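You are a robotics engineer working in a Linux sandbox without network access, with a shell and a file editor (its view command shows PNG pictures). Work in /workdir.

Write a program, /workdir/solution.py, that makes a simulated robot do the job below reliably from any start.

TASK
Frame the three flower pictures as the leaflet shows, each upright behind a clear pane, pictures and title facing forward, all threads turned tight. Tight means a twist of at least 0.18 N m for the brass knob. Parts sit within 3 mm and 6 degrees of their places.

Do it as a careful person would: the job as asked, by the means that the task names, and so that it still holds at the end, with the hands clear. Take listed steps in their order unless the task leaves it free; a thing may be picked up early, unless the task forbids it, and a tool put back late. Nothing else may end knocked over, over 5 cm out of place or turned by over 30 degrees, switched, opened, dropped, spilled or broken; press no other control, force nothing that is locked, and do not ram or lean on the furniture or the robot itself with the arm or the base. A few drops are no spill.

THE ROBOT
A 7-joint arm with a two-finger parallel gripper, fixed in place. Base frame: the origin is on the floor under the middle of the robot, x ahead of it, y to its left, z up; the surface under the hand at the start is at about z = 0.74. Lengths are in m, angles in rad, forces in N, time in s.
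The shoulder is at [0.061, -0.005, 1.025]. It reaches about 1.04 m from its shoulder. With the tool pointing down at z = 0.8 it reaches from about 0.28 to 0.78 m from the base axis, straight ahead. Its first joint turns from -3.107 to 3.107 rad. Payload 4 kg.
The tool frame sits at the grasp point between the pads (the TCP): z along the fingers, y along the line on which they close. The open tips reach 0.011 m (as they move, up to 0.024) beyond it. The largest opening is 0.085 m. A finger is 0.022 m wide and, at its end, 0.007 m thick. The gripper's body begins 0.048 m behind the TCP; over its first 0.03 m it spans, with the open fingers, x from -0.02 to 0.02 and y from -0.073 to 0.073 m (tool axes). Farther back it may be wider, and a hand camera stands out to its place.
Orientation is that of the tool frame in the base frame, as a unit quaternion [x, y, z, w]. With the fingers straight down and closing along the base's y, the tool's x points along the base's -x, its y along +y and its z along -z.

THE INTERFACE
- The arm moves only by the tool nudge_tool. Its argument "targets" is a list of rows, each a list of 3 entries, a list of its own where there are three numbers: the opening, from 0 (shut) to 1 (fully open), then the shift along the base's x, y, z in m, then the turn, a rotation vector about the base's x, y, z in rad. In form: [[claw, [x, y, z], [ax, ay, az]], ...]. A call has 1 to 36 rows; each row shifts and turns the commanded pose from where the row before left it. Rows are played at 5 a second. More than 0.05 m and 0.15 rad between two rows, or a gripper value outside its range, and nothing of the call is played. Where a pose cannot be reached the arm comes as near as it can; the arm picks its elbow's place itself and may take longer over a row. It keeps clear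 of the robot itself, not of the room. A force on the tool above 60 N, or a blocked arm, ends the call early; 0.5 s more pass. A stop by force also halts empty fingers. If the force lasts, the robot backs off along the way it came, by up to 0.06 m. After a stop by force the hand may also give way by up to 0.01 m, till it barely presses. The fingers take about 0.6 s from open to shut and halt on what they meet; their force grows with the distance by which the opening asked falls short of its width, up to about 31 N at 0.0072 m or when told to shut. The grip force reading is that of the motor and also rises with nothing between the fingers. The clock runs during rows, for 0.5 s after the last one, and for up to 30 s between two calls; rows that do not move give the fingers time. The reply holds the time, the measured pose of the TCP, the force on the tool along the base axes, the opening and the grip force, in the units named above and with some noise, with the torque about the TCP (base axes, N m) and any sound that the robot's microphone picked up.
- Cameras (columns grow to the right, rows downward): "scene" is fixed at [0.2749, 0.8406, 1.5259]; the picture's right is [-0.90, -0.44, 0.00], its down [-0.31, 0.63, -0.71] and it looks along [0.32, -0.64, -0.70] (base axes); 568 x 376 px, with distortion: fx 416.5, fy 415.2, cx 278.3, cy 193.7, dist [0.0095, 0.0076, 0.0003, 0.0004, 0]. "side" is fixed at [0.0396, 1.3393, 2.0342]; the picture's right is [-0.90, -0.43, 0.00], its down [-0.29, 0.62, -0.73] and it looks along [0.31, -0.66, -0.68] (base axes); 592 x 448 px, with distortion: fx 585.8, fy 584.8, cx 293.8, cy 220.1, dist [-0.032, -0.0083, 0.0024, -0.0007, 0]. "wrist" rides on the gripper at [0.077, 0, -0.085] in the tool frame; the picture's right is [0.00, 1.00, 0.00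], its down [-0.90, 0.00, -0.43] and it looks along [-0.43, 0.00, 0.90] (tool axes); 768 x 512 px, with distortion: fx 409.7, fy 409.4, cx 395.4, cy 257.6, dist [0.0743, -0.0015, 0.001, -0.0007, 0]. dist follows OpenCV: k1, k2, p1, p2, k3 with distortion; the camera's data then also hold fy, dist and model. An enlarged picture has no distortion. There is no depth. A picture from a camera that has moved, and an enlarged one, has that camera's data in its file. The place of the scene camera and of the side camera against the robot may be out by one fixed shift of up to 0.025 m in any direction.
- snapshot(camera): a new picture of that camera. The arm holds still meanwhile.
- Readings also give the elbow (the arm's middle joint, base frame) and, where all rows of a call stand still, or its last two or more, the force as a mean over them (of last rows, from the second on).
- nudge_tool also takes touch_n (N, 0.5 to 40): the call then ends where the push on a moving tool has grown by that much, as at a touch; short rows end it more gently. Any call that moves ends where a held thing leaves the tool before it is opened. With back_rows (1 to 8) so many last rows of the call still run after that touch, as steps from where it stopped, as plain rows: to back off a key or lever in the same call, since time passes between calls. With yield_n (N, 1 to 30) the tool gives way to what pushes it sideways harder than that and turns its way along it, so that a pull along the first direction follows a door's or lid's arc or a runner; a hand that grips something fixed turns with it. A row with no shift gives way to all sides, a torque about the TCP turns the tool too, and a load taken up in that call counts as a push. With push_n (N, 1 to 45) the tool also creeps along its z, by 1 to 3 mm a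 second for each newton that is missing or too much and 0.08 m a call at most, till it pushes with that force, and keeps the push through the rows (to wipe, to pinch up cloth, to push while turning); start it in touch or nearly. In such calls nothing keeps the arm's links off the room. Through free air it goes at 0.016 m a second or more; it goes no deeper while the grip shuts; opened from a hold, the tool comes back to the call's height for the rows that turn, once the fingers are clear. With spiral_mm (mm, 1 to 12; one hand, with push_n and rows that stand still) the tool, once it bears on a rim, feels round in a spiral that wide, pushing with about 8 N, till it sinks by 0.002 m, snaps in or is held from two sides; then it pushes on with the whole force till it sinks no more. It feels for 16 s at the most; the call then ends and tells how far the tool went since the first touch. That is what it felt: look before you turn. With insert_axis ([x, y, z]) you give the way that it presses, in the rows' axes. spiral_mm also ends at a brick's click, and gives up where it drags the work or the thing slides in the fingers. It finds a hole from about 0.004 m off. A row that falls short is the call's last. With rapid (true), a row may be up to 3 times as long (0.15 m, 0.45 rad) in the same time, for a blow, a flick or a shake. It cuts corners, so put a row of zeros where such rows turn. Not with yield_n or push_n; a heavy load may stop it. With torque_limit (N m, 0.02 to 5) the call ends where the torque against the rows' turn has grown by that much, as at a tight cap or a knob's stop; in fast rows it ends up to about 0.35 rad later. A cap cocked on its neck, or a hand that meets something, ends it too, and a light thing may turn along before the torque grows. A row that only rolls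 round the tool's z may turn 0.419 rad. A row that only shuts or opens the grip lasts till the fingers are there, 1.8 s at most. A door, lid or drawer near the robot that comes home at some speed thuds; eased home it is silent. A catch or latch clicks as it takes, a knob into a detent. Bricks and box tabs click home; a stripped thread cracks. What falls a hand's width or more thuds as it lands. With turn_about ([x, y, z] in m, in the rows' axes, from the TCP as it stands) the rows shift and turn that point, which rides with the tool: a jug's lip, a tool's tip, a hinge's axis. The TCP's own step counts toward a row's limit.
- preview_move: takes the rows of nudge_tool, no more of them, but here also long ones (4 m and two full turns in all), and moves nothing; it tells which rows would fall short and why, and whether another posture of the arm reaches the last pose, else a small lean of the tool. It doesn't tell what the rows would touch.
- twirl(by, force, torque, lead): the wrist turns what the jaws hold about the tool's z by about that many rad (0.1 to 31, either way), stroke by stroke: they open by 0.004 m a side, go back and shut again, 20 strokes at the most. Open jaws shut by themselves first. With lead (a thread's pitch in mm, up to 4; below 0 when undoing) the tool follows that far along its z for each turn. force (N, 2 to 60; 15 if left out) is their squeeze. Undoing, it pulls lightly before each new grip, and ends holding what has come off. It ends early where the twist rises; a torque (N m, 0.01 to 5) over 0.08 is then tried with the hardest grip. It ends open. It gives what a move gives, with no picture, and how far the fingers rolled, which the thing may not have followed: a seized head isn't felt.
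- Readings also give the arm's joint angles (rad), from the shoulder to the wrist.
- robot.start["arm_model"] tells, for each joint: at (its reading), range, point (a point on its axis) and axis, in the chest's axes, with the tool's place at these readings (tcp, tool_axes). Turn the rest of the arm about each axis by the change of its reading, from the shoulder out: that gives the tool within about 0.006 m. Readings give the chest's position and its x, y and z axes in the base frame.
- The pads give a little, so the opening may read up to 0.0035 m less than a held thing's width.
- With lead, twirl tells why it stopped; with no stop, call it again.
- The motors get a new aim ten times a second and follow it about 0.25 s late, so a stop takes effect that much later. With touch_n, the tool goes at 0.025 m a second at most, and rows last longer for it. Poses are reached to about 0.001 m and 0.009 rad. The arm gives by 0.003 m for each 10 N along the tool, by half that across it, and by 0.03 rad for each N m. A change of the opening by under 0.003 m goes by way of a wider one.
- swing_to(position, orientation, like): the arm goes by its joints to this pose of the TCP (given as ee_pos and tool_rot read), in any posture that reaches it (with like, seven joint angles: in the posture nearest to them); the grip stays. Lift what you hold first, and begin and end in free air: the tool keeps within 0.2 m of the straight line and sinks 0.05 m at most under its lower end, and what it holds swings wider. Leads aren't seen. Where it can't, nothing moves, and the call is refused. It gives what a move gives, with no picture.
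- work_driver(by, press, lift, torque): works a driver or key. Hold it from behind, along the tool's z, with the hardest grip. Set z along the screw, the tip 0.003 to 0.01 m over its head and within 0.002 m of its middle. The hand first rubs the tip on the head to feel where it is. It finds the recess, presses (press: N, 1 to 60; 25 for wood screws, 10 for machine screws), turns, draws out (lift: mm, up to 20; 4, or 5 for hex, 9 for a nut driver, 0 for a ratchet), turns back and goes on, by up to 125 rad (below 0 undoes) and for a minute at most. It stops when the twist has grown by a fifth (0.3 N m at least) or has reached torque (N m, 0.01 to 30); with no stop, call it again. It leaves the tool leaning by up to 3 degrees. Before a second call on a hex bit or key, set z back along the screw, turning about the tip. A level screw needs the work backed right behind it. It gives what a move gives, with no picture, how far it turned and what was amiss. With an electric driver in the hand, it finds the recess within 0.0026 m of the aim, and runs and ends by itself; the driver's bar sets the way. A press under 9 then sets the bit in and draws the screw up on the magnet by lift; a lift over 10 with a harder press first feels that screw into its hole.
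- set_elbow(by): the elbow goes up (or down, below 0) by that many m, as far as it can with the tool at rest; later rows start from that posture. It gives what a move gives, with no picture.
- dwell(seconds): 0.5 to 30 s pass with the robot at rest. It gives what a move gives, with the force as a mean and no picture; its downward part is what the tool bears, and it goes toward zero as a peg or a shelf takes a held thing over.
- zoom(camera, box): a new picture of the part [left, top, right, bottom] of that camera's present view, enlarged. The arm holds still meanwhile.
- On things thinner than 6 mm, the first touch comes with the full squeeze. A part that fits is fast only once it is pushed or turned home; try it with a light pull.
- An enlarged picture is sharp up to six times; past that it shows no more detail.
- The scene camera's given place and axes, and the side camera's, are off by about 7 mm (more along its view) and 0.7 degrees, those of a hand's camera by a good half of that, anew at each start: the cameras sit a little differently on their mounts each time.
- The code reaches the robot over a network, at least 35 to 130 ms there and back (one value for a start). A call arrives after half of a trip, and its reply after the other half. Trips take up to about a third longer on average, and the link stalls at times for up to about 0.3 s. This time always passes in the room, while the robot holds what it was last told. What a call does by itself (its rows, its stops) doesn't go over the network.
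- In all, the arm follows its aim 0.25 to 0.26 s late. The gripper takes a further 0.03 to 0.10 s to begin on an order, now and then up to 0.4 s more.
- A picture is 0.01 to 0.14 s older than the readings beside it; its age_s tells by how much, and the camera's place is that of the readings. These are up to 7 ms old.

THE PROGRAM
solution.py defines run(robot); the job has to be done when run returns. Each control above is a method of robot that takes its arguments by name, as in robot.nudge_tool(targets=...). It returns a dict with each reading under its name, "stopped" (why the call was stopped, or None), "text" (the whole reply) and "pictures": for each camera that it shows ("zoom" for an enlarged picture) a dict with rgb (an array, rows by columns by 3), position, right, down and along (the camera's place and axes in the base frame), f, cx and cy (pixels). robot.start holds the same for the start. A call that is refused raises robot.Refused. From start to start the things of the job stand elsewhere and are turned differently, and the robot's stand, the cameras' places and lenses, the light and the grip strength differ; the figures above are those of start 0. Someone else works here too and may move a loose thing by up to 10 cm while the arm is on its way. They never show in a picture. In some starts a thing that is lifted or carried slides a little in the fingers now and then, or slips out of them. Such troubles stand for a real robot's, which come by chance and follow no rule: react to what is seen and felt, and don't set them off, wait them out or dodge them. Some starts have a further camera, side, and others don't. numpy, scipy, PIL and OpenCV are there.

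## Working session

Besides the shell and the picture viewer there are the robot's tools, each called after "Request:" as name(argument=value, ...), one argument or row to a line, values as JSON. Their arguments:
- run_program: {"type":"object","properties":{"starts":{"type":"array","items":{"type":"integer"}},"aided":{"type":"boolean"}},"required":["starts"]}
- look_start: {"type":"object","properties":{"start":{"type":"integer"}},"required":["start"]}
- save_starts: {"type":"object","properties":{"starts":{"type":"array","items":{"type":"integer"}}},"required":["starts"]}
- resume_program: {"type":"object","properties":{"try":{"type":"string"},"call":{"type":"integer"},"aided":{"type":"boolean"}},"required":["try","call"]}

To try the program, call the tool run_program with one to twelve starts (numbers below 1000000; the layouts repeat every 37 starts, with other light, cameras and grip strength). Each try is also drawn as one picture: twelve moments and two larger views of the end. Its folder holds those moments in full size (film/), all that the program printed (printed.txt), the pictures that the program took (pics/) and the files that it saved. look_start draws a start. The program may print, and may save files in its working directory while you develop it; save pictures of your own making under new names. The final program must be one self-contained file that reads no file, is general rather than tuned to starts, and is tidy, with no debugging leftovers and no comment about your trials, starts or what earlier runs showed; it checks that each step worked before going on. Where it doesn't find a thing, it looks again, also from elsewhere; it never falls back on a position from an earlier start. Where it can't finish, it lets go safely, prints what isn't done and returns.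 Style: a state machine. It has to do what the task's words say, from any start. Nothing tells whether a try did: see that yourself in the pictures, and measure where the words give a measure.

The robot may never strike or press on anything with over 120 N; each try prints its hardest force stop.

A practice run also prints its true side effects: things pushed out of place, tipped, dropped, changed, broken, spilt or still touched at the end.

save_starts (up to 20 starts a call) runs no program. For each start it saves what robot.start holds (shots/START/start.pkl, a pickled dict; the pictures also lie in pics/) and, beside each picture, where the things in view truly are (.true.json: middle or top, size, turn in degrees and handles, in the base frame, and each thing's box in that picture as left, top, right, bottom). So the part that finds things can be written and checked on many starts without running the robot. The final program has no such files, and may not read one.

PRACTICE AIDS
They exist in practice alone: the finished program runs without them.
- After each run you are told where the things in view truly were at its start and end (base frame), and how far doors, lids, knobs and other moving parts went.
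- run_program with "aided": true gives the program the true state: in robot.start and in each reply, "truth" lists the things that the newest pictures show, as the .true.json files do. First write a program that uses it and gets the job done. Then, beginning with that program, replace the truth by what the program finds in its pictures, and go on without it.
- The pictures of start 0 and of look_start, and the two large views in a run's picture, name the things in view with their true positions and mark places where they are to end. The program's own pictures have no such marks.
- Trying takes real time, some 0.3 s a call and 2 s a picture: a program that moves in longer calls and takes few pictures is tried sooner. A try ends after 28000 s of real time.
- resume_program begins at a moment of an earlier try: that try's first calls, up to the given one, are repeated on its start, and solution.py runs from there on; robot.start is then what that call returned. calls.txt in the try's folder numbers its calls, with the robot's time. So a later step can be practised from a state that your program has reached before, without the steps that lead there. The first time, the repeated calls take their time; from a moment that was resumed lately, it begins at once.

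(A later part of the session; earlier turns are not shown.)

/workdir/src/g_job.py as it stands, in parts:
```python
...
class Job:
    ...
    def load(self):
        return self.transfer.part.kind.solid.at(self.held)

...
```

```bash
cd /workdir && cat src/g_job.py
```

```text
# ---------------------------------------------------------------------------------- the job

LOOKING_CLAW = 0.022    # with the fingers so, they hide little and their edges show the camera's mounting
SURVEY = (((-0.06, -0.25, 0), 0.40, 0, 25), ((-0.02, 0, 0.02), 0.32, 75, 50), ((-0.06, 0, 0), 0.40, 0, 25),
          ((-0.06, 0.24, 0), 0.40, 15, 30), ((-0.02, 0.02, 0.02), 0.30, -35, 10))
LOOSE_THINGS = Boxes.spanning((-0.33, 0.2, -0.5, 0.5, 0, 0.12))     # room kept for parts whose place is not known
DITHER = ((0, 0, 0), (0.0015, 0, 0), (-0.0015, 0, 0), (0, 0.0015, 0), (0, -0.0015, 0))
PITCH = 0.001
TIGHT = 0.24            # N m
MOST_SETBACKS = 9       # on the way to one place
MOST_VIEWS = 16         # in one search


class Job:
    """A state machine: each state is a method that does one step, checks it and gives the next state."""

    def __init__(self, robot):
        self.robot = robot
        self.arm = Arm(robot)
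        self.room = None
        self.views = []             # of the wrist camera, since things last changed
        self.focus = None           # where a part was lost
        self.transfer = None
        self.held = None            # the held part's pose in the tool frame
        self.misses = 0             # of the opening, with the part that is held
        self.thread = None          # the knob that is being turned
        self.tight = []
        self.troubles = []
        self.setbacks = 0
        self.reason = None

    def run(self):
        state = self.locate
        while state:
            try:
                state = state()
            except (Setback, self.robot.Refused) as setback:
                self.setbacks, self.reason = self.setbacks + 1, str(setback)
                state = self.recover if self.setbacks <= MOST_SETBACKS else self.give_up

    # Finding things.

    def locate(self):
        """Finds the board and the leaflet roughly."""
        for views in self.overviews():
            match, board = find_board(views, self.arm.shoulder)
            seen, share = fit_outline(PLAIN_FIXTURE, board, views, [0.02] * 3 + [0.01, 0.01, 0.03],
                                      [0.012, 0.008, 0.006, 0.004, 0.003])
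            contrast, leaflet = find_leaflet(views, seen)
            note("locate", match, share, contrast, leaflet[:3, 3])
            if match > 0.3 and share > SEEN and contrast > 0.1:
                self.room = Room(board, leaflet)
                return self.survey
        raise Setback("the framing board and the leaflet were not found")

    def overviews(self):
        """Views of the whole table: from each fixed camera, then from the hand held high."""
        for camera in sorted(self.robot.start["pictures"].keys() - {"wrist"}):
            yield [View(self.robot.snapshot(camera=camera)["pictures"][camera], np.zeros(6))]
        arm, views = self.arm, []
        arm.move(shifted(arm.pose, max(0.0, arm.shoulder[2] + 0.1 - arm.pose[2, 3]) * Z))
        for bearing in np.radians((-60, -20, 20, 60)):
            arm.swing(arm.tool_at((0.3, bearing, arm.shoulder[2] + 0.15, 0, -0.8, 0)))
            views.append(arm.look())
        yield views

    def look_from(self, tool):
        self.arm.claw = LOOKING_CLAW
        self.arm.travel(tool, self.room.obstacles() + LOOSE_THINGS.at(self.room.board))
        return self.arm.look()

    def survey(self):
        """Measures the board, the foot and the mounting of the wrist camera."""
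        room = self.room
        self.views = [self.look_from(camera_over(room.board, apply(room.board, np.array(point)), *stance))
                      for point, *stance in SURVEY]
        room.board = find_board(self.views, self.arm.shoulder)[1]
        share = room.measure(self.views)
        note("survey", share, self.arm.mount * 1e3, room.tint)
        if share < SEEN:
            self.room = None
            raise Setback("the framing board could not be measured")
        return self.search

    def search(self):
        """Finds the missing parts in the views at hand, or looks for them from one more place."""
        arm, room = self.arm, self.room
        if self.views:
            room.take_stock(self.views)
        missing = room.missing()
        if not missing:
            self.focus = None
            return self.choose
        self.reason = "not found: " + ", ".join(kind.name for kind in missing)
        arm.claw = LOOKING_CLAW
        gain, tool = vantage(arm, room, room.obstacles() + LOOSE_THINGS.at(room.board), self.views,
                             *room.hiding_places(self.focus))
        note(self.reason, "gain", gain)
        if tool is None or len(self.views) >= MOST_VIEWS:
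            return self.give_up
        self.views.append(self.look_from(tool))
        return self.search

    def check_foot(self):
        """Measures the foot anew from two sides; it lies loose and may have slid."""
        room = self.room
        views = [self.look_from(camera_over(room.foot, apply(room.foot, np.array((-0.02, y, 0.05))), 0.34, bearing, 45))
                 for y, bearing in ((-0.06, 0), (0.06, 45))]
        where, share = room.fit_foot(views, [0.012, 0.008, 0.005, 0.003, 0.002, 0.0015, 0.001, 0.001])
        note("check foot", share, off(room.foot, where))
        if share < SEEN:
            raise Setback("the foot is not where it was")
        room.move_foot(where)
        return self.choose

    # Taking a part.

    def choose(self):
        """Plans the next pick and put, in the leaflet's order."""
        arm, room = self.arm, self.room
        filled = [part.place for part in room.parts]
        place = next((p for p in PLACES if p not in filled or p.kind is KNOB and p not in self.tight), None)
        if place is None:
            return self.inspect
        if place in filled:
            return self.reach_for_knob
        if room.missing():
            return self.search
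        options = [Planner(arm, room, part, self.troubles).transfer(place)
                   for part in room.parts if part.kind is place.kind and part.place is None]
        self.transfer = t = min(filter(None, options), key=lambda option: option.cost, default=None)
        if t is None:
            self.lose(*(part for part in room.parts if part.kind is place.kind and part.place is None))
            raise Setback(f"there is no way to take the {place.kind.name}")
        note("plan", t.part.kind.name, apply(inverse(room.board), t.part.pose[:3, 3]), "to", apply(inverse(room.board), t.target[:3, 3]), "tilt", t.grasp.tilt, "cost", float(t.cost), "fall", t.fall)
        return self.approach

    def lose(self, *parts):
        """Forgets where these parts are, so that they are looked for."""
        self.room.parts = [part for part in self.room.parts if part not in parts]
        self.views, self.focus = [], parts[0].pose[:3, 3] if parts else None

    def approach(self):
        """Goes near the part and sees whether it is still there."""
        arm, room, t = self.arm, self.room, self.transfer
        part, arm.claw = t.part, opened(t.grasp)
        self.troubles.append(t.pick)
        arm.travel(backed(t.pick, STANDOFF), room.obstacles(), then=[t.pick, shifted(t.pick, LIFT * Z)])
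        view = arm.look()
        seen, share = fit_outline(part.kind, part.pose, [view], [0.004, 0.004, 0.0003, 0.002, 0.002, 0.03],
                                  [0.004, 0.003, 0.002, 0.001, 0.001], room.blockers(part), room.level(part.pose))
        note("seen", share, off(part.pose, seen, room.level(part.pose)))
        if share > SEEN:
            part.pose = seen
        elif self.setbacks < 3 or share < 0.3:
            self.lose(part)
            self.views = [view]
            raise Setback(f"the {part.kind.name} is not where it was")
        return self.grasp

    def grasp(self):
        """Goes in by feel, grips the part and lifts it."""
        arm, t = self.arm, self.transfer
        tool = t.pick
        arm.close_in(tool, -tool[:3, 2], (0.045, 0.03))
        met = arm.feel(backed(tool, 0.012), 6, 0.005) or arm.feel(tool, 6, 0.004)
        note("at grasp", met, off(tool, arm.pose), arm.reply["wrist_force"])
        if not met:
            arm.grip(0.0)
        note("gripped", arm.opening, arm.reply["grasp_force"], off(tool, arm.pose), arm.reply["wrist_force"])
        if met or not self.holding():
            arm.grip(opened(t.grasp))
            self.lose(*self.room.loose_near(t.part))
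            arm.move(backed(tool, STANDOFF), step=0.025)
            raise Setback(f"the fingers missed the {t.part.kind.name}")
        slip = inverse(arm.pose) @ tool
        self.held = twist(np.r_[slip[:3, 3] * (1, 0, 1), turn_between(pose(), slip) * Y]) @ inverse(t.grasp.tool)
        self.lift()
        self.troubles.pop()
        return self.carry

    def holding(self):
        return abs(self.arm.opening - self.transfer.grasp.width) < 0.004 and self.arm.claw == 0

    @property
    def load(self):
        return self.transfer.part.kind.solid.at(self.held)

    def clearing_height(self, tool, least):
        """How far the held part has to be above this pose of the tool to hang free."""
        obstacles = self.room.obstacles(self.transfer.part)
        return next((rise for rise in np.arange(least, 0.2, 0.004)
                     if self.load.at(shifted(tool, rise * Z)).clear_of(obstacles, 0.008)), least)

    def lift(self):
        self.arm.move(shifted(self.arm.pose, self.clearing_height(self.arm.pose, LIFT) * Z), step=0.015)

    # Setting it in.

    def carry(self):
        arm, t = self.arm, self.transfer
        tool, self.misses = t.target @ inverse(self.held), 0
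        self.troubles.append(tool)
        arm.travel(shifted(tool, self.clearing_height(tool, t.entry + 0.02) * Z), self.room.obstacles(t.part), self.load,
                   then=[shifted(tool, t.fall * Z)])
        return self.align

    def align(self):
        """Sees how the part sits in the fingers now, and brings it right over its opening."""
        arm, t = self.arm, self.transfer
        if not self.holding():
            raise Setback(f"the {t.part.kind.name} slipped out of the fingers")
        held = self.seen_in_hand(arm.look())
        if held is not self.held:
            self.held, t.grasp = held, replace(t.grasp, tool=inverse(held))
            planner = Planner(arm, self.room, t.part, grasps=[t.grasp])
            endings = planner.endings(t.place) if t.place else [(0, 0, 0.0)] * planner.has_room(t.target, 0)
            if not endings:
                raise Setback(f"the {t.part.kind.name} has slid too far in the fingers")
            t.fall = endings[0][2]
            arm.move(self.above(t.entry + 0.022), step=0.02)
        for stops in ((0.011, 0.005), (0.0035,), (0.0025,)):
            arm.close_in(self.above(t.entry), Z, stops, self.end)
            note("over", *self.miss())
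            if np.linalg.norm(self.offset()[:2]) < 0.0008:
                break
        return self.insert

    def seen_in_hand(self, view):
        """The held part's pose in the tool frame: the one known, unless the view clearly shows another."""
        kind, pads = self.transfer.part.kind, view.tool @ pose(0.015 * Z)
        known, blockers = view.tool @ self.held, self.room.blockers(self.transfer.part)

        def fit(start, reaches):
            return fit_outline(kind, start, [view], [0.003, 0.0004, 0.003, 0.004, 0.04, 0.004], reaches, blockers, pads)

        seen, share = fit(known, [0.003, 0.002, 0.001, 0.001])
        note("held", share, off(known, seen, pads), "end", off(known, seen, known @ pose(kind.lower_end)), self.arm.opening)
        if share < CLEARLY_SEEN:
            slides = [twist((x, 0, z, 0, pivot, 0)) for x in (-0.006, 0, 0.006) for z in (-0.006, 0, 0.006, 0.012)
                      for pivot in (-0.12, 0, 0.12)]
            other, better = max((fit(pads @ slide @ inverse(pads) @ known, [0.005, 0.003, 0.002, 0.001, 0.001])
                                 for slide in slides), key=lambda found: found[1])
            note("held?", better, off(known, other, pads), "end", off(known, other, known @ pose(kind.lower_end)))
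            if better > share + 0.12:
                seen, share = other, better
        change = apply(seen, kind.lower_end) - apply(known, kind.lower_end)
        moved = np.linalg.norm(change[:2]) > (0.001 if self.misses else 0.002) or abs(change[2]) > 0.004 \
            or np.linalg.norm(seen[:3, 2] - known[:3, 2]) > 0.035
        return inverse(view.tool) @ seen if share > SEEN and moved else self.held

    @property
    def end(self):
        """The held part's lower end in the tool frame."""
        return apply(self.held, self.transfer.part.kind.lower_end)

    def above(self, height):
        """The tool's pose with the held part so far above its target; a little to the side after a miss."""
        aside = self.transfer.target[:3, :3] @ DITHER[self.misses]
        return shifted(self.transfer.target, aside + height * Z) @ inverse(self.held)

    def offset(self):
        return apply(self.arm.pose, self.end) - apply(self.above(0), self.end)

    def miss(self):
        return (self.offset() @ self.room.foot[:3, :3] * 1e3).round(1), (turn_between(self.above(0), self.arm.pose) * 1e3).round(), self.arm.reply["wrist_force"], self.arm.reply["torque"], (self.arm.reply["stopped"] or "")[:60]

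    def insert(self):
        """Lowers the part by feel; the height at which it meets something tells whether it went in."""
        arm, t = self.arm, self.transfer
        if t.part.kind is KNOB and t.place:
            met = arm.feel(self.above(0.002), 3, 0.0015, self.end)
            note("knob", met, *self.miss())
            went_in = met and self.offset()[2] < t.entry - 0.0017
        elif t.entry > 0.02:
            went_in = not arm.feel(self.above(t.entry - 0.008), 5, 0.002, self.end)
            note("entry", went_in, *self.miss())
            if went_in and arm.feel(self.above(t.fall or 0.007), 10, 0.005, self.end):
                note("down", *self.miss())
                went_in = self.offset()[2] < max(t.entry / 2, 0.016)
            elif went_in and not t.fall:
                arm.feel(self.above(-0.003), 5, 0.0015, self.end)
            note("seat", went_in, *self.miss())
        else:
            arm.feel(self.above(-0.003), 4, 0.0015, self.end)
            went_in = self.offset()[2] < max(t.entry / 2, 0.003)
            note("seat", went_in, *self.miss())
        if not self.holding():
            raise Setback(f"the {t.part.kind.name} slipped out of the fingers")
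        if went_in:
            return self.start_thread if t.part.kind is KNOB and t.place else self.release
        return self.try_again()

    def try_again(self):
        self.arm.move(self.above(self.transfer.entry + 0.02), step=0.015)
        if self.misses + 1 == len(DITHER):
            raise Setback(f"the {self.transfer.part.kind.name} does not go in")
        self.misses += 1
        return self.align

    def release(self):
        arm, t = self.arm, self.transfer
        arm.grip(opened(t.grasp))
        t.part.pose, t.part.place, self.held = t.target, t.place, None
        self.troubles.pop()
        arm.move(backed(arm.pose, STANDOFF), step=0.025)
        return self.verify

    def verify(self):
        """Sees whether the part sits where it was put, and whether the foot has stayed."""
        arm, room, t = self.arm, self.room, self.transfer
        view = arm.look()
        seen, share = fit_outline(t.part.kind, t.target, [view], [0.002, 0.002, 0.004, 0.01, 0.01, 0.03],
                                  [0.003, 0.002, 0.001, 0.001], room.blockers(t.part))
        foot, foot_share = room.fit_foot([view], [0.004, 0.002, 0.001, 0.001])
        slid = max(np.linalg.norm(apply(foot, y * Y) - apply(room.foot, y * Y)) for y in (-ROD_Y, ROD_Y))
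        note("put", share, off(t.target, seen), "foot", foot_share, off(room.foot, foot), slid)
        if t.place:
            self.setbacks, self.troubles = 0, []
        return self.check_foot if slid > 0.0015 or foot_share < 0.4 or self.misses else self.choose

    # Turning a knob.

    def start_thread(self):
        """Gives the knob its first turn and tries with a light pull whether the thread has taken it."""
        arm, t = self.arm, self.transfer
        self.thread = Thread(arm, t.target, self.held, self.offset()[2])
        self.thread.turn_down()
        taken = arm.feel(shifted(arm.pose, 0.003 * Z), 2.5, 0.0007)
        note("pull", taken, *self.miss())
        if not taken:
            arm.grip(0.0)
            arm.move(shifted(arm.pose, 0.02 * Z), step=0.01)
            return self.try_again()
        t.part.pose, t.part.place, self.held = t.target, t.place, None
        self.troubles.pop()
        return self.screw

    def screw(self):
        """One long stroke with a light grip, which cannot harm the thread."""
        self.thread.wind_back(Thread.SWEEP)
        seated = self.thread.turn_down()
        return self.tighten if seated or self.thread.height < -0.001 else self.screw

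    def tighten(self):
        """One short stroke with the hardest grip, and a measure of the twist that the knob then bears."""
        arm, t = self.arm, self.transfer
        torque = self.thread.tighten()
        note("torque", torque)
        if torque < TIGHT:
            if self.thread.strokes > 30:
                raise Setback("the knob does not get tight")
            return self.tighten if torque > 0.08 else self.screw
        arm.grip(opened(t.grasp))
        self.tight.append(t.place)
        arm.move(backed(arm.pose, STANDOFF), step=0.025)
        return self.verify

    def reach_for_knob(self):
        """Comes back to a knob that sits on its rod and is not tight yet."""
        arm, t = self.arm, self.transfer
        held = inverse(t.grasp.tool)
        tool, arm.claw = shifted(self.room.target(t.place), 0.002 * Z) @ t.grasp.tool, opened(t.grasp)
        arm.travel(backed(tool, STANDOFF), self.room.obstacles(), then=[tool])
        arm.close_in(tool, -tool[:3, 2], (0.045, 0.03))
        if arm.feel(backed(tool, 0.012), 6, 0.005) or arm.feel(tool, 6, 0.004):
            raise Setback("the fingers met something at the knob")
        arm.grip(0.0)
        if not self.holding():
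            self.lose(t.part)
            raise Setback("the knob is not on its rod")
        self.thread = Thread(arm, self.room.target(t.place), held, 0.002)
        return self.screw

    # When a step has failed.

    def recover(self):
        """Puts down what is held, or gets the hand clear and looks again."""
        arm, t = self.arm, self.transfer
        if self.room is None or self.room.tint is None:
            return self.locate
        if self.held is not None and self.holding():
            return self.park
        if self.held is not None:
            t.part.pose, self.held = arm.pose @ self.held, None
            self.lose(*self.room.loose_near(t.part))
        self.clear_hand()
        return self.check_foot if self.misses else self.choose

    def park(self):
        """Makes a free spot the held part's target."""
        t = self.transfer
        self.lift()
        spot = Planner(self.arm, self.room, t.part, self.troubles, [replace(t.grasp, tool=inverse(self.held))]).parking()
        if spot is None:
            raise Setback(f"there is no room for the {t.part.kind.name}")
        t.target, t.place, t.fall = spot, None, 0.0
        return self.carry

    def clear_hand(self):
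        """Opens the fingers if they are shut and takes the hand up out of the things."""
        arm = self.arm
        if arm.claw < arm.opening - 0.0005:
            arm.grip(min(FULL_OPENING, arm.opening + 0.016))
        if not hand(arm.opening).at(arm.pose).clear_of(self.room.obstacles(), 0.02):
            arm.play(arm.rows([backed(arm.pose, 0.05)], 0.02))
        lowest = hand(arm.opening).at(arm.pose).corners()[..., 2].min() - self.room.board[2, 3]
        if lowest < 0.14:
            arm.play(arm.rows([shifted(arm.pose, (0.14 - lowest) * Z)], 0.025))

    # The end.

    def inspect(self):
        self.clear_hand()
        print("The frame is built.")
        return None

    def give_up(self):
        print("Stopped:", self.reason)
        return None


class Thread:
    """A knob on its rod, turned by rolling the tool, which may lean a little against the rod."""
    SWEEP = 2.4             # rad to each side of the wrist's middle

    def __init__(self, arm, target, held, height):
        self.arm, self.target, self.height = arm, target, height
        self.head = apply(held, 0.006 * Z)      # in the tool frame, on its axis
        self.width = arm.opening
        self.level = arm.pose[:3, 1]            # the line on which the fingers close square to the rod
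        self.strokes = 0

    def error(self):
        """From the point between the pads to the knob's head."""
        return apply(self.target, (0.006 + max(self.height, 0.0)) * Z) - apply(self.arm.pose, self.head)

    def wind_back(self, wrist_angle):
        """Lets go, rolls back till the wrist stands at this angle, and centres the fingers on the knob."""
        arm = self.arm
        arm.grip(self.width + 0.012)
        before = self.error()
        arm.roll(arm.wrist_angle - wrist_angle)
        arm.play([arm.row((before + self.error()) / 2)])
        note("   back", before * 1e3, self.error() * 1e3, arm.wrist_angle)

    def turn_down(self):
        """Turns the knob as far as the wrist goes; tells whether it got hard to turn."""
        arm, before = self.arm, self.arm.pose
        arm.grip(self.width - 0.0012)
        by = max(arm.wrist_angle + self.SWEEP, 0.4)
        seated = arm.roll(by, shift=-PITCH * by / (2 * np.pi) * Z * (self.height > 0), torque_limit=0.1)
        turned = (turn_between(before, arm.pose) @ before[:3, 2]) % (2 * np.pi)
        self.height -= PITCH * min(turned, by) / (2 * np.pi)
        self.strokes += 1
        note("   down", by, turned, self.height * 1e3, self.error() * 1e3, arm.reply["wrist_force"], arm.reply["torque"], arm.opening, arm.reply["grasp_force"], seated)
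        return bool(seated)

    def tighten(self):
        """Gives the torque about the rod that the knob bears after a short, firm stroke."""
        arm = self.arm
        closing = arm.pose[:3, 1]
        past = np.arctan2(np.cross(self.level, closing) @ arm.pose[:3, 2], self.level @ closing)
        past = (past + np.pi / 2) % np.pi - np.pi / 2
        options = arm.wrist_angle + past + 0.3 + np.array([-np.pi, 0, np.pi])
        self.wind_back(options[np.abs(options).argmin()])
        idle = arm.torque(4)
        arm.grip(0.0)
        stopped = arm.roll(0.6, step=0.04, torque_limit=TIGHT + 0.05)
        note("   firm", stopped, arm.wrist_angle, self.error() * 1e3, arm.reply["wrist_force"], arm.reply["torque"], arm.opening, idle)
        self.strokes += 1
        return float((arm.torque(4) - idle) @ self.target[:3, 2])


def run(robot):
    Job(robot).run()
```

```bash
cd /workdir; for f in dev/harness.py dev/run2.py dev/truth.py dev/lib.py t4.py t6.py dev/mont.py; do echo "#### $f"; cat $f; done; nproc
```

```text
#### dev/harness.py
# ---- dev harness (not part of the final program)
import pickle, io, time, traceback
np.set_printoptions(precision=3, suppress=True, linewidth=220)
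def off(a, b, frame=None):
    f = a if frame is None else frame
    c = inverse(f) @ b @ inverse(a) @ f
    if frame is not None and distance(frame, a) > 0.13: c[:3, 3] = (b[:3, 3] - a[:3, 3]) @ f[:3, :3]
    return "[" + " ".join(f"{v:.1f}" for v in c[:3, 3] * 1e3) + " | " + " ".join(f"{v:.0f}" for v in turn_between(pose(), c) * 1e3) + "]"
SPY = None
def note(*a):
    print(f"#{SPY.n} t{SPY.t:.0f}" if SPY else "", *[f"{v:.3f}" if isinstance(v, float) else str(v).replace("\n", " | ") for v in a])
class Spy:
    def __init__(s, robot, n=0):
        s.r, s.n, s.t, s.log, s.Refused, s.start, s.truth = robot, n, 0, [], robot.Refused, robot.start, robot.start.get('truth')
    def __getattr__(s, name):
        def call(**kw):
            s.n += 1
            r = getattr(s.r, name)(**kw)
            s.t = r.get('time', s.t)
            if r.get('pictures') and r.get('truth'): s.truth = r['truth']
            s.log.append((s.n, name, kw, {k: v for k, v in r.items() if k != 'pictures'}))
            if name == 'preview_move' and 'fall short' in r['text']: note('PREVIEW', r['text'][:200])
            if r.get('sound') or r.get('heard'): note('SOUND', r.get('sound'), r.get('heard'))
            if name == 'set_elbow': note('ELBOW', r['elbow'], r['joint angles'], r['ee_pos'], r['text'][:100])
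            return r
        return call
NAMED = {'POST': POST, 'PANE': PANE, 'PLATE': PLATE, 'RAIL': RAIL, 'KNOB': KNOB, **{f'PIC{i}': p for i, p in enumerate((FERN, ROSE, POPPY))}, **{f'PL{i}': p for i, p in enumerate(PLACES)}}
def dumps(x):
    f = io.BytesIO(); p = pickle.Pickler(f)
    def pid(o):
        if isinstance(o, Spy): return 'robot'
        if isinstance(o, type) and o.__name__ in globals() and globals()[o.__name__] is o and o.__module__ == Job.__module__: return 'class ' + o.__name__
        return next((k for k, v in NAMED.items() if v is o), None)
    p.persistent_id = pid; p.dump(x); return f.getvalue()
def loads(b, robot=None):
    u = pickle.Unpickler(io.BytesIO(b))
    u.persistent_load = lambda k: robot if k == 'robot' else globals()[k[6:]] if k.startswith('class ') else NAMED[k]
    return u.load()
#### dev/run2.py
LOUD=0
def true_report(job):
    T=SPY.start.get('truth')
    if not T: return
    F=true_fixture(T); r=job.room; note('board err',off(F,r.board)); tp=true_parts(T,F)
    for p in r.parts:
        q=min((q for q in tp if q.kind is p.kind),key=lambda q:distance(q.pose,p.pose),default=None)
        if q is None or distance(q.pose,p.pose)>.002: note('   ERR',p.kind.name,q and ((p.pose[:3,3]-q.pose[:3,3])@F[:3,:3]*1e3).round(1))
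def run(robot):
    global SPY
    SPY = Spy(robot); job = Job(SPY); saved = {}; state = job.locate; first = True; t0=time.time()
    if globals().get('ONLY'): keep=[PLACES[i] for i in ONLY]
    try:
        while state:
            name = state.__name__
            if name == 'choose' and first:
                first = False; true_report(job)
                if globals().get('SURVEY_ONLY'): break
                if globals().get('ONLY'):
                    Room.missing=(lambda all_: lambda s: Counter(p.kind for p in all_) - Counter(p.kind for p in s.parts))(list(PLACES)); PLACES[:] = keep
            views, job.views, lv, job.arm.last_view = job.views, [], job.arm.last_view, None
            saved[SPY.n] = (name, dumps(job.__dict__)); job.views, job.arm.last_view = views, lv
            if name not in ('screw','grasp','insert','align','release','verify','approach'): note('==', name, f'real {time.time()-t0:.0f}')
            try: state = state()
            except (Setback, robot.Refused) as e:
                note('SETBACK in', name, e); job.setbacks += 1; job.reason = str(e)
                if job.held is not None or name in ('grasp',): SPY.snapshot(camera='scene')
                state = job.recover if job.setbacks <= MOST_SETBACKS else job.give_up
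    except Exception:
        print(traceback.format_exc())
    job.views = []; job.arm.last_view = None
    saved[SPY.n] = ('end', dumps(job.__dict__))
    pickle.dump(dict(saved=saved, log=SPY.log), open('dev.pkl', 'wb'))
#### dev/truth.py
KINDS={'grooved post':POST,'fern picture':FERN,'rose picture':ROSE,'poppy picture':POPPY,'acrylic pane':PANE,'top rail':RAIL,'brass knob':KNOB,'title plate':PLATE}
def true_fixture(T):
    t=[x for x in T if x['name']=='title plate'][0]
    F=turn(Z,t['yaw']+90); F[:3,3]=np.array(t['centre'])+F[:3,:3]@[.18,-.1,-.011]; return F
def true_parts(T,F):
    out=[]
    for t in T:
        if t['name'] not in KINDS: continue
        k=KINDS[t['name']]; R=turn(Z,t['yaw']+90)
        if t['tilt']:
            s=1
            if k is RAIL: s=np.sign(apply(inverse(F),np.array(t['centre']))[0])*np.sign(R[:3,0]@F[:3,0])
            R=R@turn(Y,s*t['tilt'])
        out.append(Part(k,pose(t['centre'],R[:3,:3])))
    return out
#### dev/lib.py
import glob,sys,json,os,pickle,time
for f in sorted(glob.glob('/workdir/src/*.py')): exec(compile(open(f).read(),f,'exec'))
np.set_printoptions(precision=3,suppress=True,linewidth=200)
def shot(s):
    st=pickle.load(open(f'/workdir/shots/{s}/start.pkl','rb'))
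    T={}
    for c in ('scene','side','wrist'):
        p=f'/workdir/shots/{s}/pics/000_{c}.true.json'
        if os.path.exists(p):
            for x in json.load(open(p))['things']: T[(x['name'],tuple(x['centre']))]=x
    return st,list(T.values())
exec(open('/workdir/dev/truth.py').read())
exec(open('/workdir/dev/harness.py').read())
def runlog(run):
    d=pickle.load(open(f'/workdir/runs/{run}/dev.pkl','rb')); return d
def tool_of(r): return pose(r['ee_pos'],Rotation.from_quat(r['tool_rot']).as_matrix())
def runviews(run,mount,cam='wrist'):
    """call number -> View"""
    d=runlog(run); fs=sorted(f for f in glob.glob(f'/workdir/runs/{run}/pics/*_{cam}.json') if not os.path.basename(f).startswith('000'))
    calls=[c for c in d['log'] if (c[1]=='snapshot' and c[2]['camera']==cam) or (cam=='zoom' and c[1]=='zoom')]; out={}
    for f,c in zip(fs[len(fs)-len(calls):],calls):
        j=json.load(open(f)); j['rgb']=cv2.imread(f[:-4]+'png')[...,::-1].copy(); r=[x[3] for x in d['log'] if x[0]<c[0] and 'ee_pos' in x[3]][-1]; t=tool_of(r)
        out[c[0]]=View(j,mount,float(np.clip(r['opening'],0,.085))); out[c[0]].ee=t; out[c[0]].reply=r; out[c[0]].truth=c[3].get('truth')
    if cam=='wrist':
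        b=np.median([v.ee[:3,3]-(v.given@inverse(CAMERA))[:3,3] for v in out.values()],axis=0)
        for v in out.values(): v.given=shifted(v.given,b)
    return out
def state(run,n):
    s=runlog(run)['saved']; k=max(k for k in s if k<=n); return loads(s[k][1])
def draw(v,sh,F,sc=1,others=NO_BOXES,im=None,col=(0,255,0)):
    if im is None: im=cv2.resize(v.rgb,None,fx=sc,fy=sc,interpolation=cv2.INTER_CUBIC)
    for u in visible_outline(v,sh.outline,F,others+v.hand+sh.solid.grown(-.0004).at(F))[1]: cv2.circle(im,tuple(np.round(((u+.5)*sc-.5)*16).astype(int)),14,col,-1,cv2.LINE_AA,4)
    return im
def save(im,f='/workdir/pics/m.png'): cv2.imwrite(f,np.ascontiguousarray(im[...,::-1]))
def grid(ims,cols):
    ims=list(ims)+[np.zeros_like(ims[0])]*(-len(ims)%cols); return np.vstack([np.hstack(ims[i:i+cols]) for i in range(0,len(ims),cols)])

def cviews(s,mount):
    S=pickle.load(open(f'/workdir/dev/C{s}.pkl','rb')); vs=[View(S[k],mount,0.0) for k in 'abcdef']
    o=np.median([S[k]['p']-v.tool[:3,3] for k,v in zip('abcdef',vs)],axis=0)
    vs.append(View(S['start']['wrist'],mount,.085))
    for v in vs: v.given=shifted(v.given,o)
    return pose(S['O'],S['Y']),S['truth'],vs

def endstate(run):
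    s=runlog(run)['saved']; return loads(s[max(s)][1])
def survey_set(run):
    S=endstate(run); V=runviews(run,S['arm'].mount); T=shot(int(run.split('start')[1]))[1]; r=S['room']
    return S,r,list(V.values()),true_parts(T,r.board)
LOUD=0
#### t4.py
exec(open('/workdir/dev/lib.py').read())
sets=loads(open('dev/sets.pkl','rb').read())
LOUD=0
class R: pass
for k,(G,T,vs) in sets.items():
    print('==',k); t=time.time()
    r=Room(G,pose((.2,0,0))@LEAFLET_LEAN); print(r.measure(vs),r.tint)
    r.take_stock(vs); print('missing',{k.name:n for k,n in r.missing().items()},round(time.time()-t,1))
    rob=R(); rob.start=shot(k if isinstance(k,int) else int(k.split('start')[1]))[0]; arm=Arm(rob); arm.claw=.022; arm.last_view=vs[0]; t=time.time()
    g,tool=vantage(arm,r,r.obstacles()+LOOSE_THINGS.at(r.board),vs,*r.hiding_places(None)); print(g,inverse(G)@tool,time.time()-t)
#### t6.py
exec(open('/workdir/dev/lib.py').read())
z, y = np.meshgrid(np.linspace(0.042, -0.042, 36), np.linspace(0.038, -0.038, 30), indexing="ij")
P=np.stack([0*y-.0015,y,z],-1); data=[]
for s in (2,4,5,12,15,17,18,19):
    S,r,vs,tp=survey_set(f'013_start{s}'); sheets=[p for p in tp if p.kind.stands and p.kind is not PLATE]
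    for p in sheets: p.pose=shifted(p.pose,(r.board[2,3]-.752)*Z)
    r.parts=[]
    for p in sheets:
      for side in (0,1):
        w=p.pose@HALF_TURNS[side]; pts=apply(w,P)
        for i,v in enumerate(vs):
            f=-w[:3,0]@unit(v.eye-w[:3,3])
            if f<.2: continue
            seen=v.sees(pts.reshape(-1,3),v.hand.grown(.002)+r.blockers()+sum((q.solid for q in sheets if q is not p and q.kind is not PANE),NO_BOXES)).reshape(36,30)
            if seen.mean()<.7: continue
            t=tints_at(v,pts)[0]; g=cv2.resize(t.astype(np.float32),(5,6),interpolation=cv2.INTER_AREA); m=cv2.resize(seen.astype(np.float32),(5,6),interpolation=cv2.INTER_AREA)>.9
            data.append((s,i,p.kind.name[:4] if side==0 or p.kind is PANE else 'back',f,g-r.tint,m,v.sample(v.rgb,v.project(pts.reshape(-1,3)).reshape(36,30,2))))
    out=[]
    for p in sheets:
        if p.kind is PANE:
            for d in (0,.022):
                sh=sorted([fit_outline(PANE,p.pose@pose((d,0,0)),[v],[0.001, 0.002, 0.0003, 0.002, 0.01, 0.01], [0.002, 0.001],r.blockers()+STANDS.at(r.board))[1] for v in vs if v.sees(apply(p.pose,PANE.outline[:,:3]),v.hand).mean()>.8])
                out.append(np.round(sh[-2:],2))
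    print(s,*out)
pickle.dump(data,open('/tmp/faces.pkl','wb'))
ims=[]
for k in ('fern','rose','popp','back','pane'):
    d=[x[6] for x in data if x[2]==k][:24]; print(k,len([x for x in data if x[2]==k])); ims+=d+[np.zeros_like(data[0][6])]*(24-len(d))
save(cv2.resize(grid(ims,24),None,fx=2.4,fy=2.4))
#### dev/mont.py
import sys
from PIL import Image, ImageDraw
# mont.py out cols scale files...
out,cols,sc=sys.argv[1],int(sys.argv[2]),float(sys.argv[3]); fs=sys.argv[4:]
ims=[Image.open(f).convert('RGB') for f in fs]
w=int(max(i.size[0] for i in ims)*sc); h=int(max(i.size[1] for i in ims)*sc)
W=Image.new('RGB',(w*cols,h*((len(ims)+cols-1)//cols)))
for k,(m,f) in enumerate(zip(ims,fs)):
    m=m.resize((int(m.size[0]*sc),int(m.size[1]*sc)),Image.LANCZOS); ImageDraw.Draw(m).text((3,3),f.split('/')[-1],fill=(0,255,0))
    W.paste(m,((k%cols)*w,(k//cols)*h))
W.save(out)
2
```

View /workdir/start0/pics/000_scene.png

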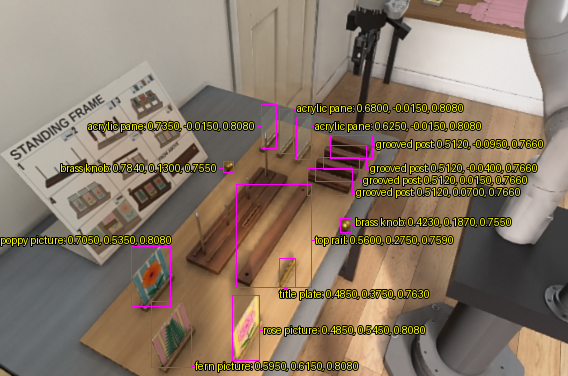

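```bash
cd /workdir && ls /tmp/faces.pkl && cat > t7.py <<'E'
import pickle,numpy as np
np.set_printoptions(precision=2,suppress=True,linewidth=200)
D=pickle.load(open('/tmp/faces.pkl','rb'))
from collections import Counter
print(Counter(d[2] for d in D))
T={}
for k in ('fern','rose','popp'):
    A=[d for d in D if d[2]==k and d[5].all() and d[3]>.35]
    G=np.array([d[4]-d[4].mean((0,1)) for d in A]); G/=np.sqrt((G[...,1:]**2).mean((1,2,3)))[:,None,None,None]
    T[k]=G.mean(0); print(k,len(A),'mean',np.mean([d[4].mean((0,1)) for d in A],0)); 
    for c in range(3): print(T[k][...,c])
def ncc(g,m,t,ch):
    a=g[m][:,ch]; b=t[m][:,ch]; a=a-a.mean(0); b=b-b.mean(0)
    return (a*b).sum()/np.sqrt((a*a).sum()*(b*b).sum()+1e-9), np.sqrt((a*a).mean())
for ch in ([1,2],[0,1,2],[2]):
  print(ch)
  for k in T:
    for lab in ('fern','rose','popp','back','pane'):
        v=np.array([ncc(d[4],d[5],T[k],ch) for d in D if d[2]==lab and d[5].mean()>.7])
        w=np.array([ncc(d[4][::-1,::-1],d[5][::-1,::-1],T[k],ch) for d in D if d[2]==lab and d[5].mean()>.7])
        print(' ',k,'on',lab,len(v),np.percentile(v[:,0],[0,10,50,90,100]),'amp',np.percentile(v[:,1],[0,50,100]),'flipped max',w[:,0].max().round(2))
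E
python t7.py
```

```text
/tmp/faces.pkl
Counter({'pane': 77, 'popp': 32, 'fern': 14, 'rose': 9, 'back': 5})
fern 2 mean [ 0.2  -0.4  -0.16]
[[ 1.36  0.83 -1.83  0.53  1.22]
 [ 1.33  0.37 -1.49  0.03  1.22]
 [ 1.35 -0.25 -1.2  -0.52  1.21]
 [ 1.3  -0.74 -1.2  -0.89  1.1 ]
 [ 0.95 -1.09 -0.92 -1.2   0.74]
 [ 0.54 -0.93 -1.2  -0.95  0.33]]
[[ 0.59  0.16 -1.55  0.05  0.77]
 [ 0.62 -0.15 -1.18 -0.3   0.76]
 [ 0.57 -0.54 -0.75 -0.64  0.76]
 [ 0.57 -0.79 -0.51 -0.82  0.65]
 [ 0.53 -0.91 -0.17 -0.91  0.57]
 [ 1.01  0.09  0.39  0.05  1.06]]
[[ 1.23  0.76 -2.4   0.31  1.34]
 [ 1.26  0.04 -1.95 -0.44  1.39]
 [ 1.25 -0.87 -1.28 -1.26  1.45]
 [ 1.15 -1.41 -0.98 -1.56  1.27]
 [ 0.95 -1.57 -0.49 -1.67  0.93]
 [ 1.26 -0.01  0.03 -0.12  1.37]]
rose 8 mean [0.17 0.15 0.01]
[[ 0.2   0.28  0.29  0.33  0.27]
 [ 0.1   0.19  0.07  0.29  0.21]
 [ 0.13  0.16  0.05  0.3   0.16]
 [ 0.18  0.21  0.18  0.3   0.25]
 [ 0.05 -0.53 -0.15 -0.77  0.01]
 [-0.19 -0.89 -1.07 -0.46 -0.13]]
[[ 0.42 -0.28 -0.51 -0.26  0.44]
 [ 0.55 -0.51 -0.42 -0.55  0.49]
 [ 0.44 -0.49 -0.42 -0.56  0.67]
 [ 0.41 -0.17 -0.48 -0.23  0.52]
 [ 0.44  0.4  -0.12 -0.28  0.56]
 [ 0.36 -0.21 -0.91  0.23  0.47]]
[[-0.75  0.82  1.56  0.76 -0.81]
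 [-0.69  1.91  2.28  1.82 -0.73]
 [-0.57  1.98  2.29  1.77 -0.96]
 [-0.76  0.77  1.54  0.71 -0.96]
 [-0.92 -2.02 -0.61 -2.08 -1.3 ]
 [-0.59 -1.55 -0.99 -1.16 -0.75]]
popp 15 mean [-0.06 -0.21 -0.16]
[[ 0.85  0.42  0.29  0.44  0.66]
 [ 0.71 -0.   -0.39 -0.01  0.54]
 [ 0.42 -0.25 -0.6  -0.27  0.19]
 [ 0.63  0.19 -0.22  0.19  0.33]
 [ 0.47 -0.19 -0.08 -0.78 -0.1 ]
 [ 0.27 -0.64 -1.32 -1.05 -0.69]]
[[-1.2   0.77  1.18  0.68 -1.2 ]
 [-0.85  1.95  1.82  1.93 -1.02]
 [-0.41  2.29  1.95  2.33 -0.56]
 [-1.08  0.02  2.   -0.07 -1.14]
 [-1.09 -0.96 -0.85 -0.82 -0.97]
 [-0.96 -0.91 -0.89 -1.04 -0.9 ]]
[[-0.   -0.03  0.33 -0.03 -0.05]
 [ 0.05  0.43  1.45  0.4  -0.  ]
 [-0.12  0.32  1.51  0.13 -0.12]
 [ 0.04  0.16  0.05  0.1  -0.06]
 [-0.11 -0.94 -0.13 -1.29 -0.29]
 [ 0.06 -0.84 -0.62 -0.38 -0.02]]
[1, 2]
  fern on fern 13 [0.94 0.96 0.99 0.99 1.  ] amp [0.17 0.22 0.29] flipped max 0.78
  fern on rose 9 [-0.37 -0.33 -0.29 -0.27 -0.27] amp [0.43 0.46 0.48] flipped max -0.31
  fern on popp 31 [-0.41 -0.38 -0.37 -0.32 -0.16] amp [0.29 0.52 0.61] flipped max -0.14
  fern on back 3 [0.11 0.12 0.17 0.2  0.2 ] amp [0.01 0.01 0.01] flipped max 0.29
  fern on pane 76 [-0.16 -0.04  0.05  0.17  0.23] amp [0.02 0.04 0.11] flipped max 0.26
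  rose on fern 13 [-0.59 -0.49 -0.33 -0.29 -0.24] amp [0.17 0.22 0.29] flipped max -0.24
  rose on rose 9 [0.99 0.99 1.   1.   1.  ] amp [0.43 0.46 0.48] flipped max 0.1
  rose on popp 31 [-0.02 -0.01  0.05  0.23  0.27] amp [0.29 0.52 0.61] flipped max -0.13
  rose on back 3 [-0.12 -0.08  0.09  0.17  0.19] amp [0.01 0.01 0.01] flipped max 0.11
  rose on pane 76 [-0.19 -0.05  0.07  0.19  0.45] amp [0.02 0.04 0.11] flipped max 0.26
  popp on fern 13 [-0.56 -0.5  -0.37 -0.32 -0.28] amp [0.17 0.22 0.29] flipped max -0.23
  popp on rose 9 [0.01 0.07 0.08 0.09 0.09] amp [0.43 0.46 0.48] flipped max -0.17
  popp on popp 31 [0.85 0.95 0.98 0.99 0.99] amp [0.29 0.52 0.61] flipped max 0.24
  popp on back 3 [-0.31 -0.3  -0.28  0.14  0.24] amp [0.01 0.01 0.01] flipped max 0.15
  popp on pane 76 [-0.48 -0.39 -0.17  0.13  0.31] amp [0.02 0.04 0.11] flipped max 0.45
[0, 1, 2]
  fern on fern 13 [0.95 0.96 0.99 1.   1.  ] amp [0.17 0.22 0.3 ] flipped max 0.78
  fern on rose 9 [-0.25 -0.19 -0.16 -0.14 -0.14] amp [0.36 0.39 0.41] flipped max -0.25
  fern on popp 31 [-0.17 -0.16 -0.12 -0.07 -0.04] amp [0.27 0.47 0.51] flipped max -0.06
  fern on back 3 [0.09 0.1  0.15 0.18 0.18] amp [0.09 0.1  0.1 ] flipped max -0.07
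  fern on pane 76 [-0.17 -0.    0.09  0.15  0.25] amp [0.04 0.06 0.12] flipped max 0.2
  rose on fern 13 [-0.48 -0.4  -0.21 -0.16 -0.12] amp [0.17 0.22 0.3 ] flipped max -0.17
  rose on rose 9 [0.97 0.98 0.99 1.   1.  ] amp [0.36 0.39 0.41] flipped max 0.08
  rose on popp 31 [0.02 0.04 0.1  0.27 0.29] amp [0.27 0.47 0.51] flipped max -0.13
  rose on back 3 [0.2  0.2  0.2  0.21 0.21] amp [0.09 0.1  0.1 ] flipped max -0.07
  rose on pane 76 [-0.01  0.01  0.07  0.15  0.19] amp [0.04 0.06 0.12] flipped max 0.23
  popp on fern 13 [-0.34 -0.28 -0.13 -0.1  -0.09] amp [0.17 0.22 0.3 ] flipped max -0.09
  popp on rose 9 [0.07 0.12 0.14 0.15 0.16] amp [0.36 0.39 0.41] flipped max -0.19
  popp on popp 31 [0.81 0.93 0.97 0.99 0.99] amp [0.27 0.47 0.51] flipped max 0.24
  popp on back 3 [0.18 0.18 0.18 0.24 0.26] amp [0.09 0.1  0.1 ] flipped max -0.15
  popp on pane 76 [-0.43 -0.38 -0.01  0.17  0.27] amp [0.04 0.06 0.12] flipped max 0.41
[2]
  fern on fern 13 [0.96 0.98 1.   1.   1.  ] amp [0.21 0.28 0.34] flipped max 0.8
  fern on rose 9 [-0.61 -0.53 -0.49 -0.47 -0.47] amp [0.57 0.61 0.64] flipped max -0.55
  fern on popp 31 [-0.39 -0.31 -0.21 -0.14 -0.01] amp [0.21 0.26 0.28] flipped max -0.01
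  fern on back 3 [-0.39 -0.29  0.1   0.32  0.37] amp [0.   0.   0.01] flipped max 0.49
  fern on pane 76 [-0.56 -0.14  0.05  0.17  0.3 ] amp [0.01 0.02 0.04] flipped max 0.31
  rose on fern 13 [-0.87 -0.81 -0.52 -0.48 -0.47] amp [0.21 0.28 0.34] flipped max -0.49
  rose on rose 9 [1. 1. 1. 1. 1.] amp [0.57 0.61 0.64] flipped max 0.04
  rose on popp 31 [0.69 0.71 0.81 0.87 0.9 ] amp [0.21 0.26 0.28] flipped max -0.01
  rose on back 3 [-0.24 -0.14  0.26  0.37  0.39] amp [0.   0.   0.01] flipped max 0.17
  rose on pane 76 [-0.49 -0.26  0.11  0.49  0.61] amp [0.01 0.02 0.04] flipped max 0.71
  popp on fern 13 [-0.61 -0.56 -0.24 -0.18 -0.17] amp [0.21 0.28 0.34] flipped max -0.11
  popp on rose 9 [0.78 0.79 0.8  0.81 0.81] amp [0.57 0.61 0.64] flipped max -0.21
  popp on popp 31 [0.78 0.93 0.98 0.99 0.99] amp [0.21 0.26 0.28] flipped max -0.07
  popp on back 3 [-0.09 -0.03  0.21  0.28  0.3 ] amp [0.   0.   0.01] flipped max 0.26
  popp on pane 76 [-0.52 -0.25  0.03  0.47  0.58] amp [0.01 0.02 0.04] flipped max 0.64
```

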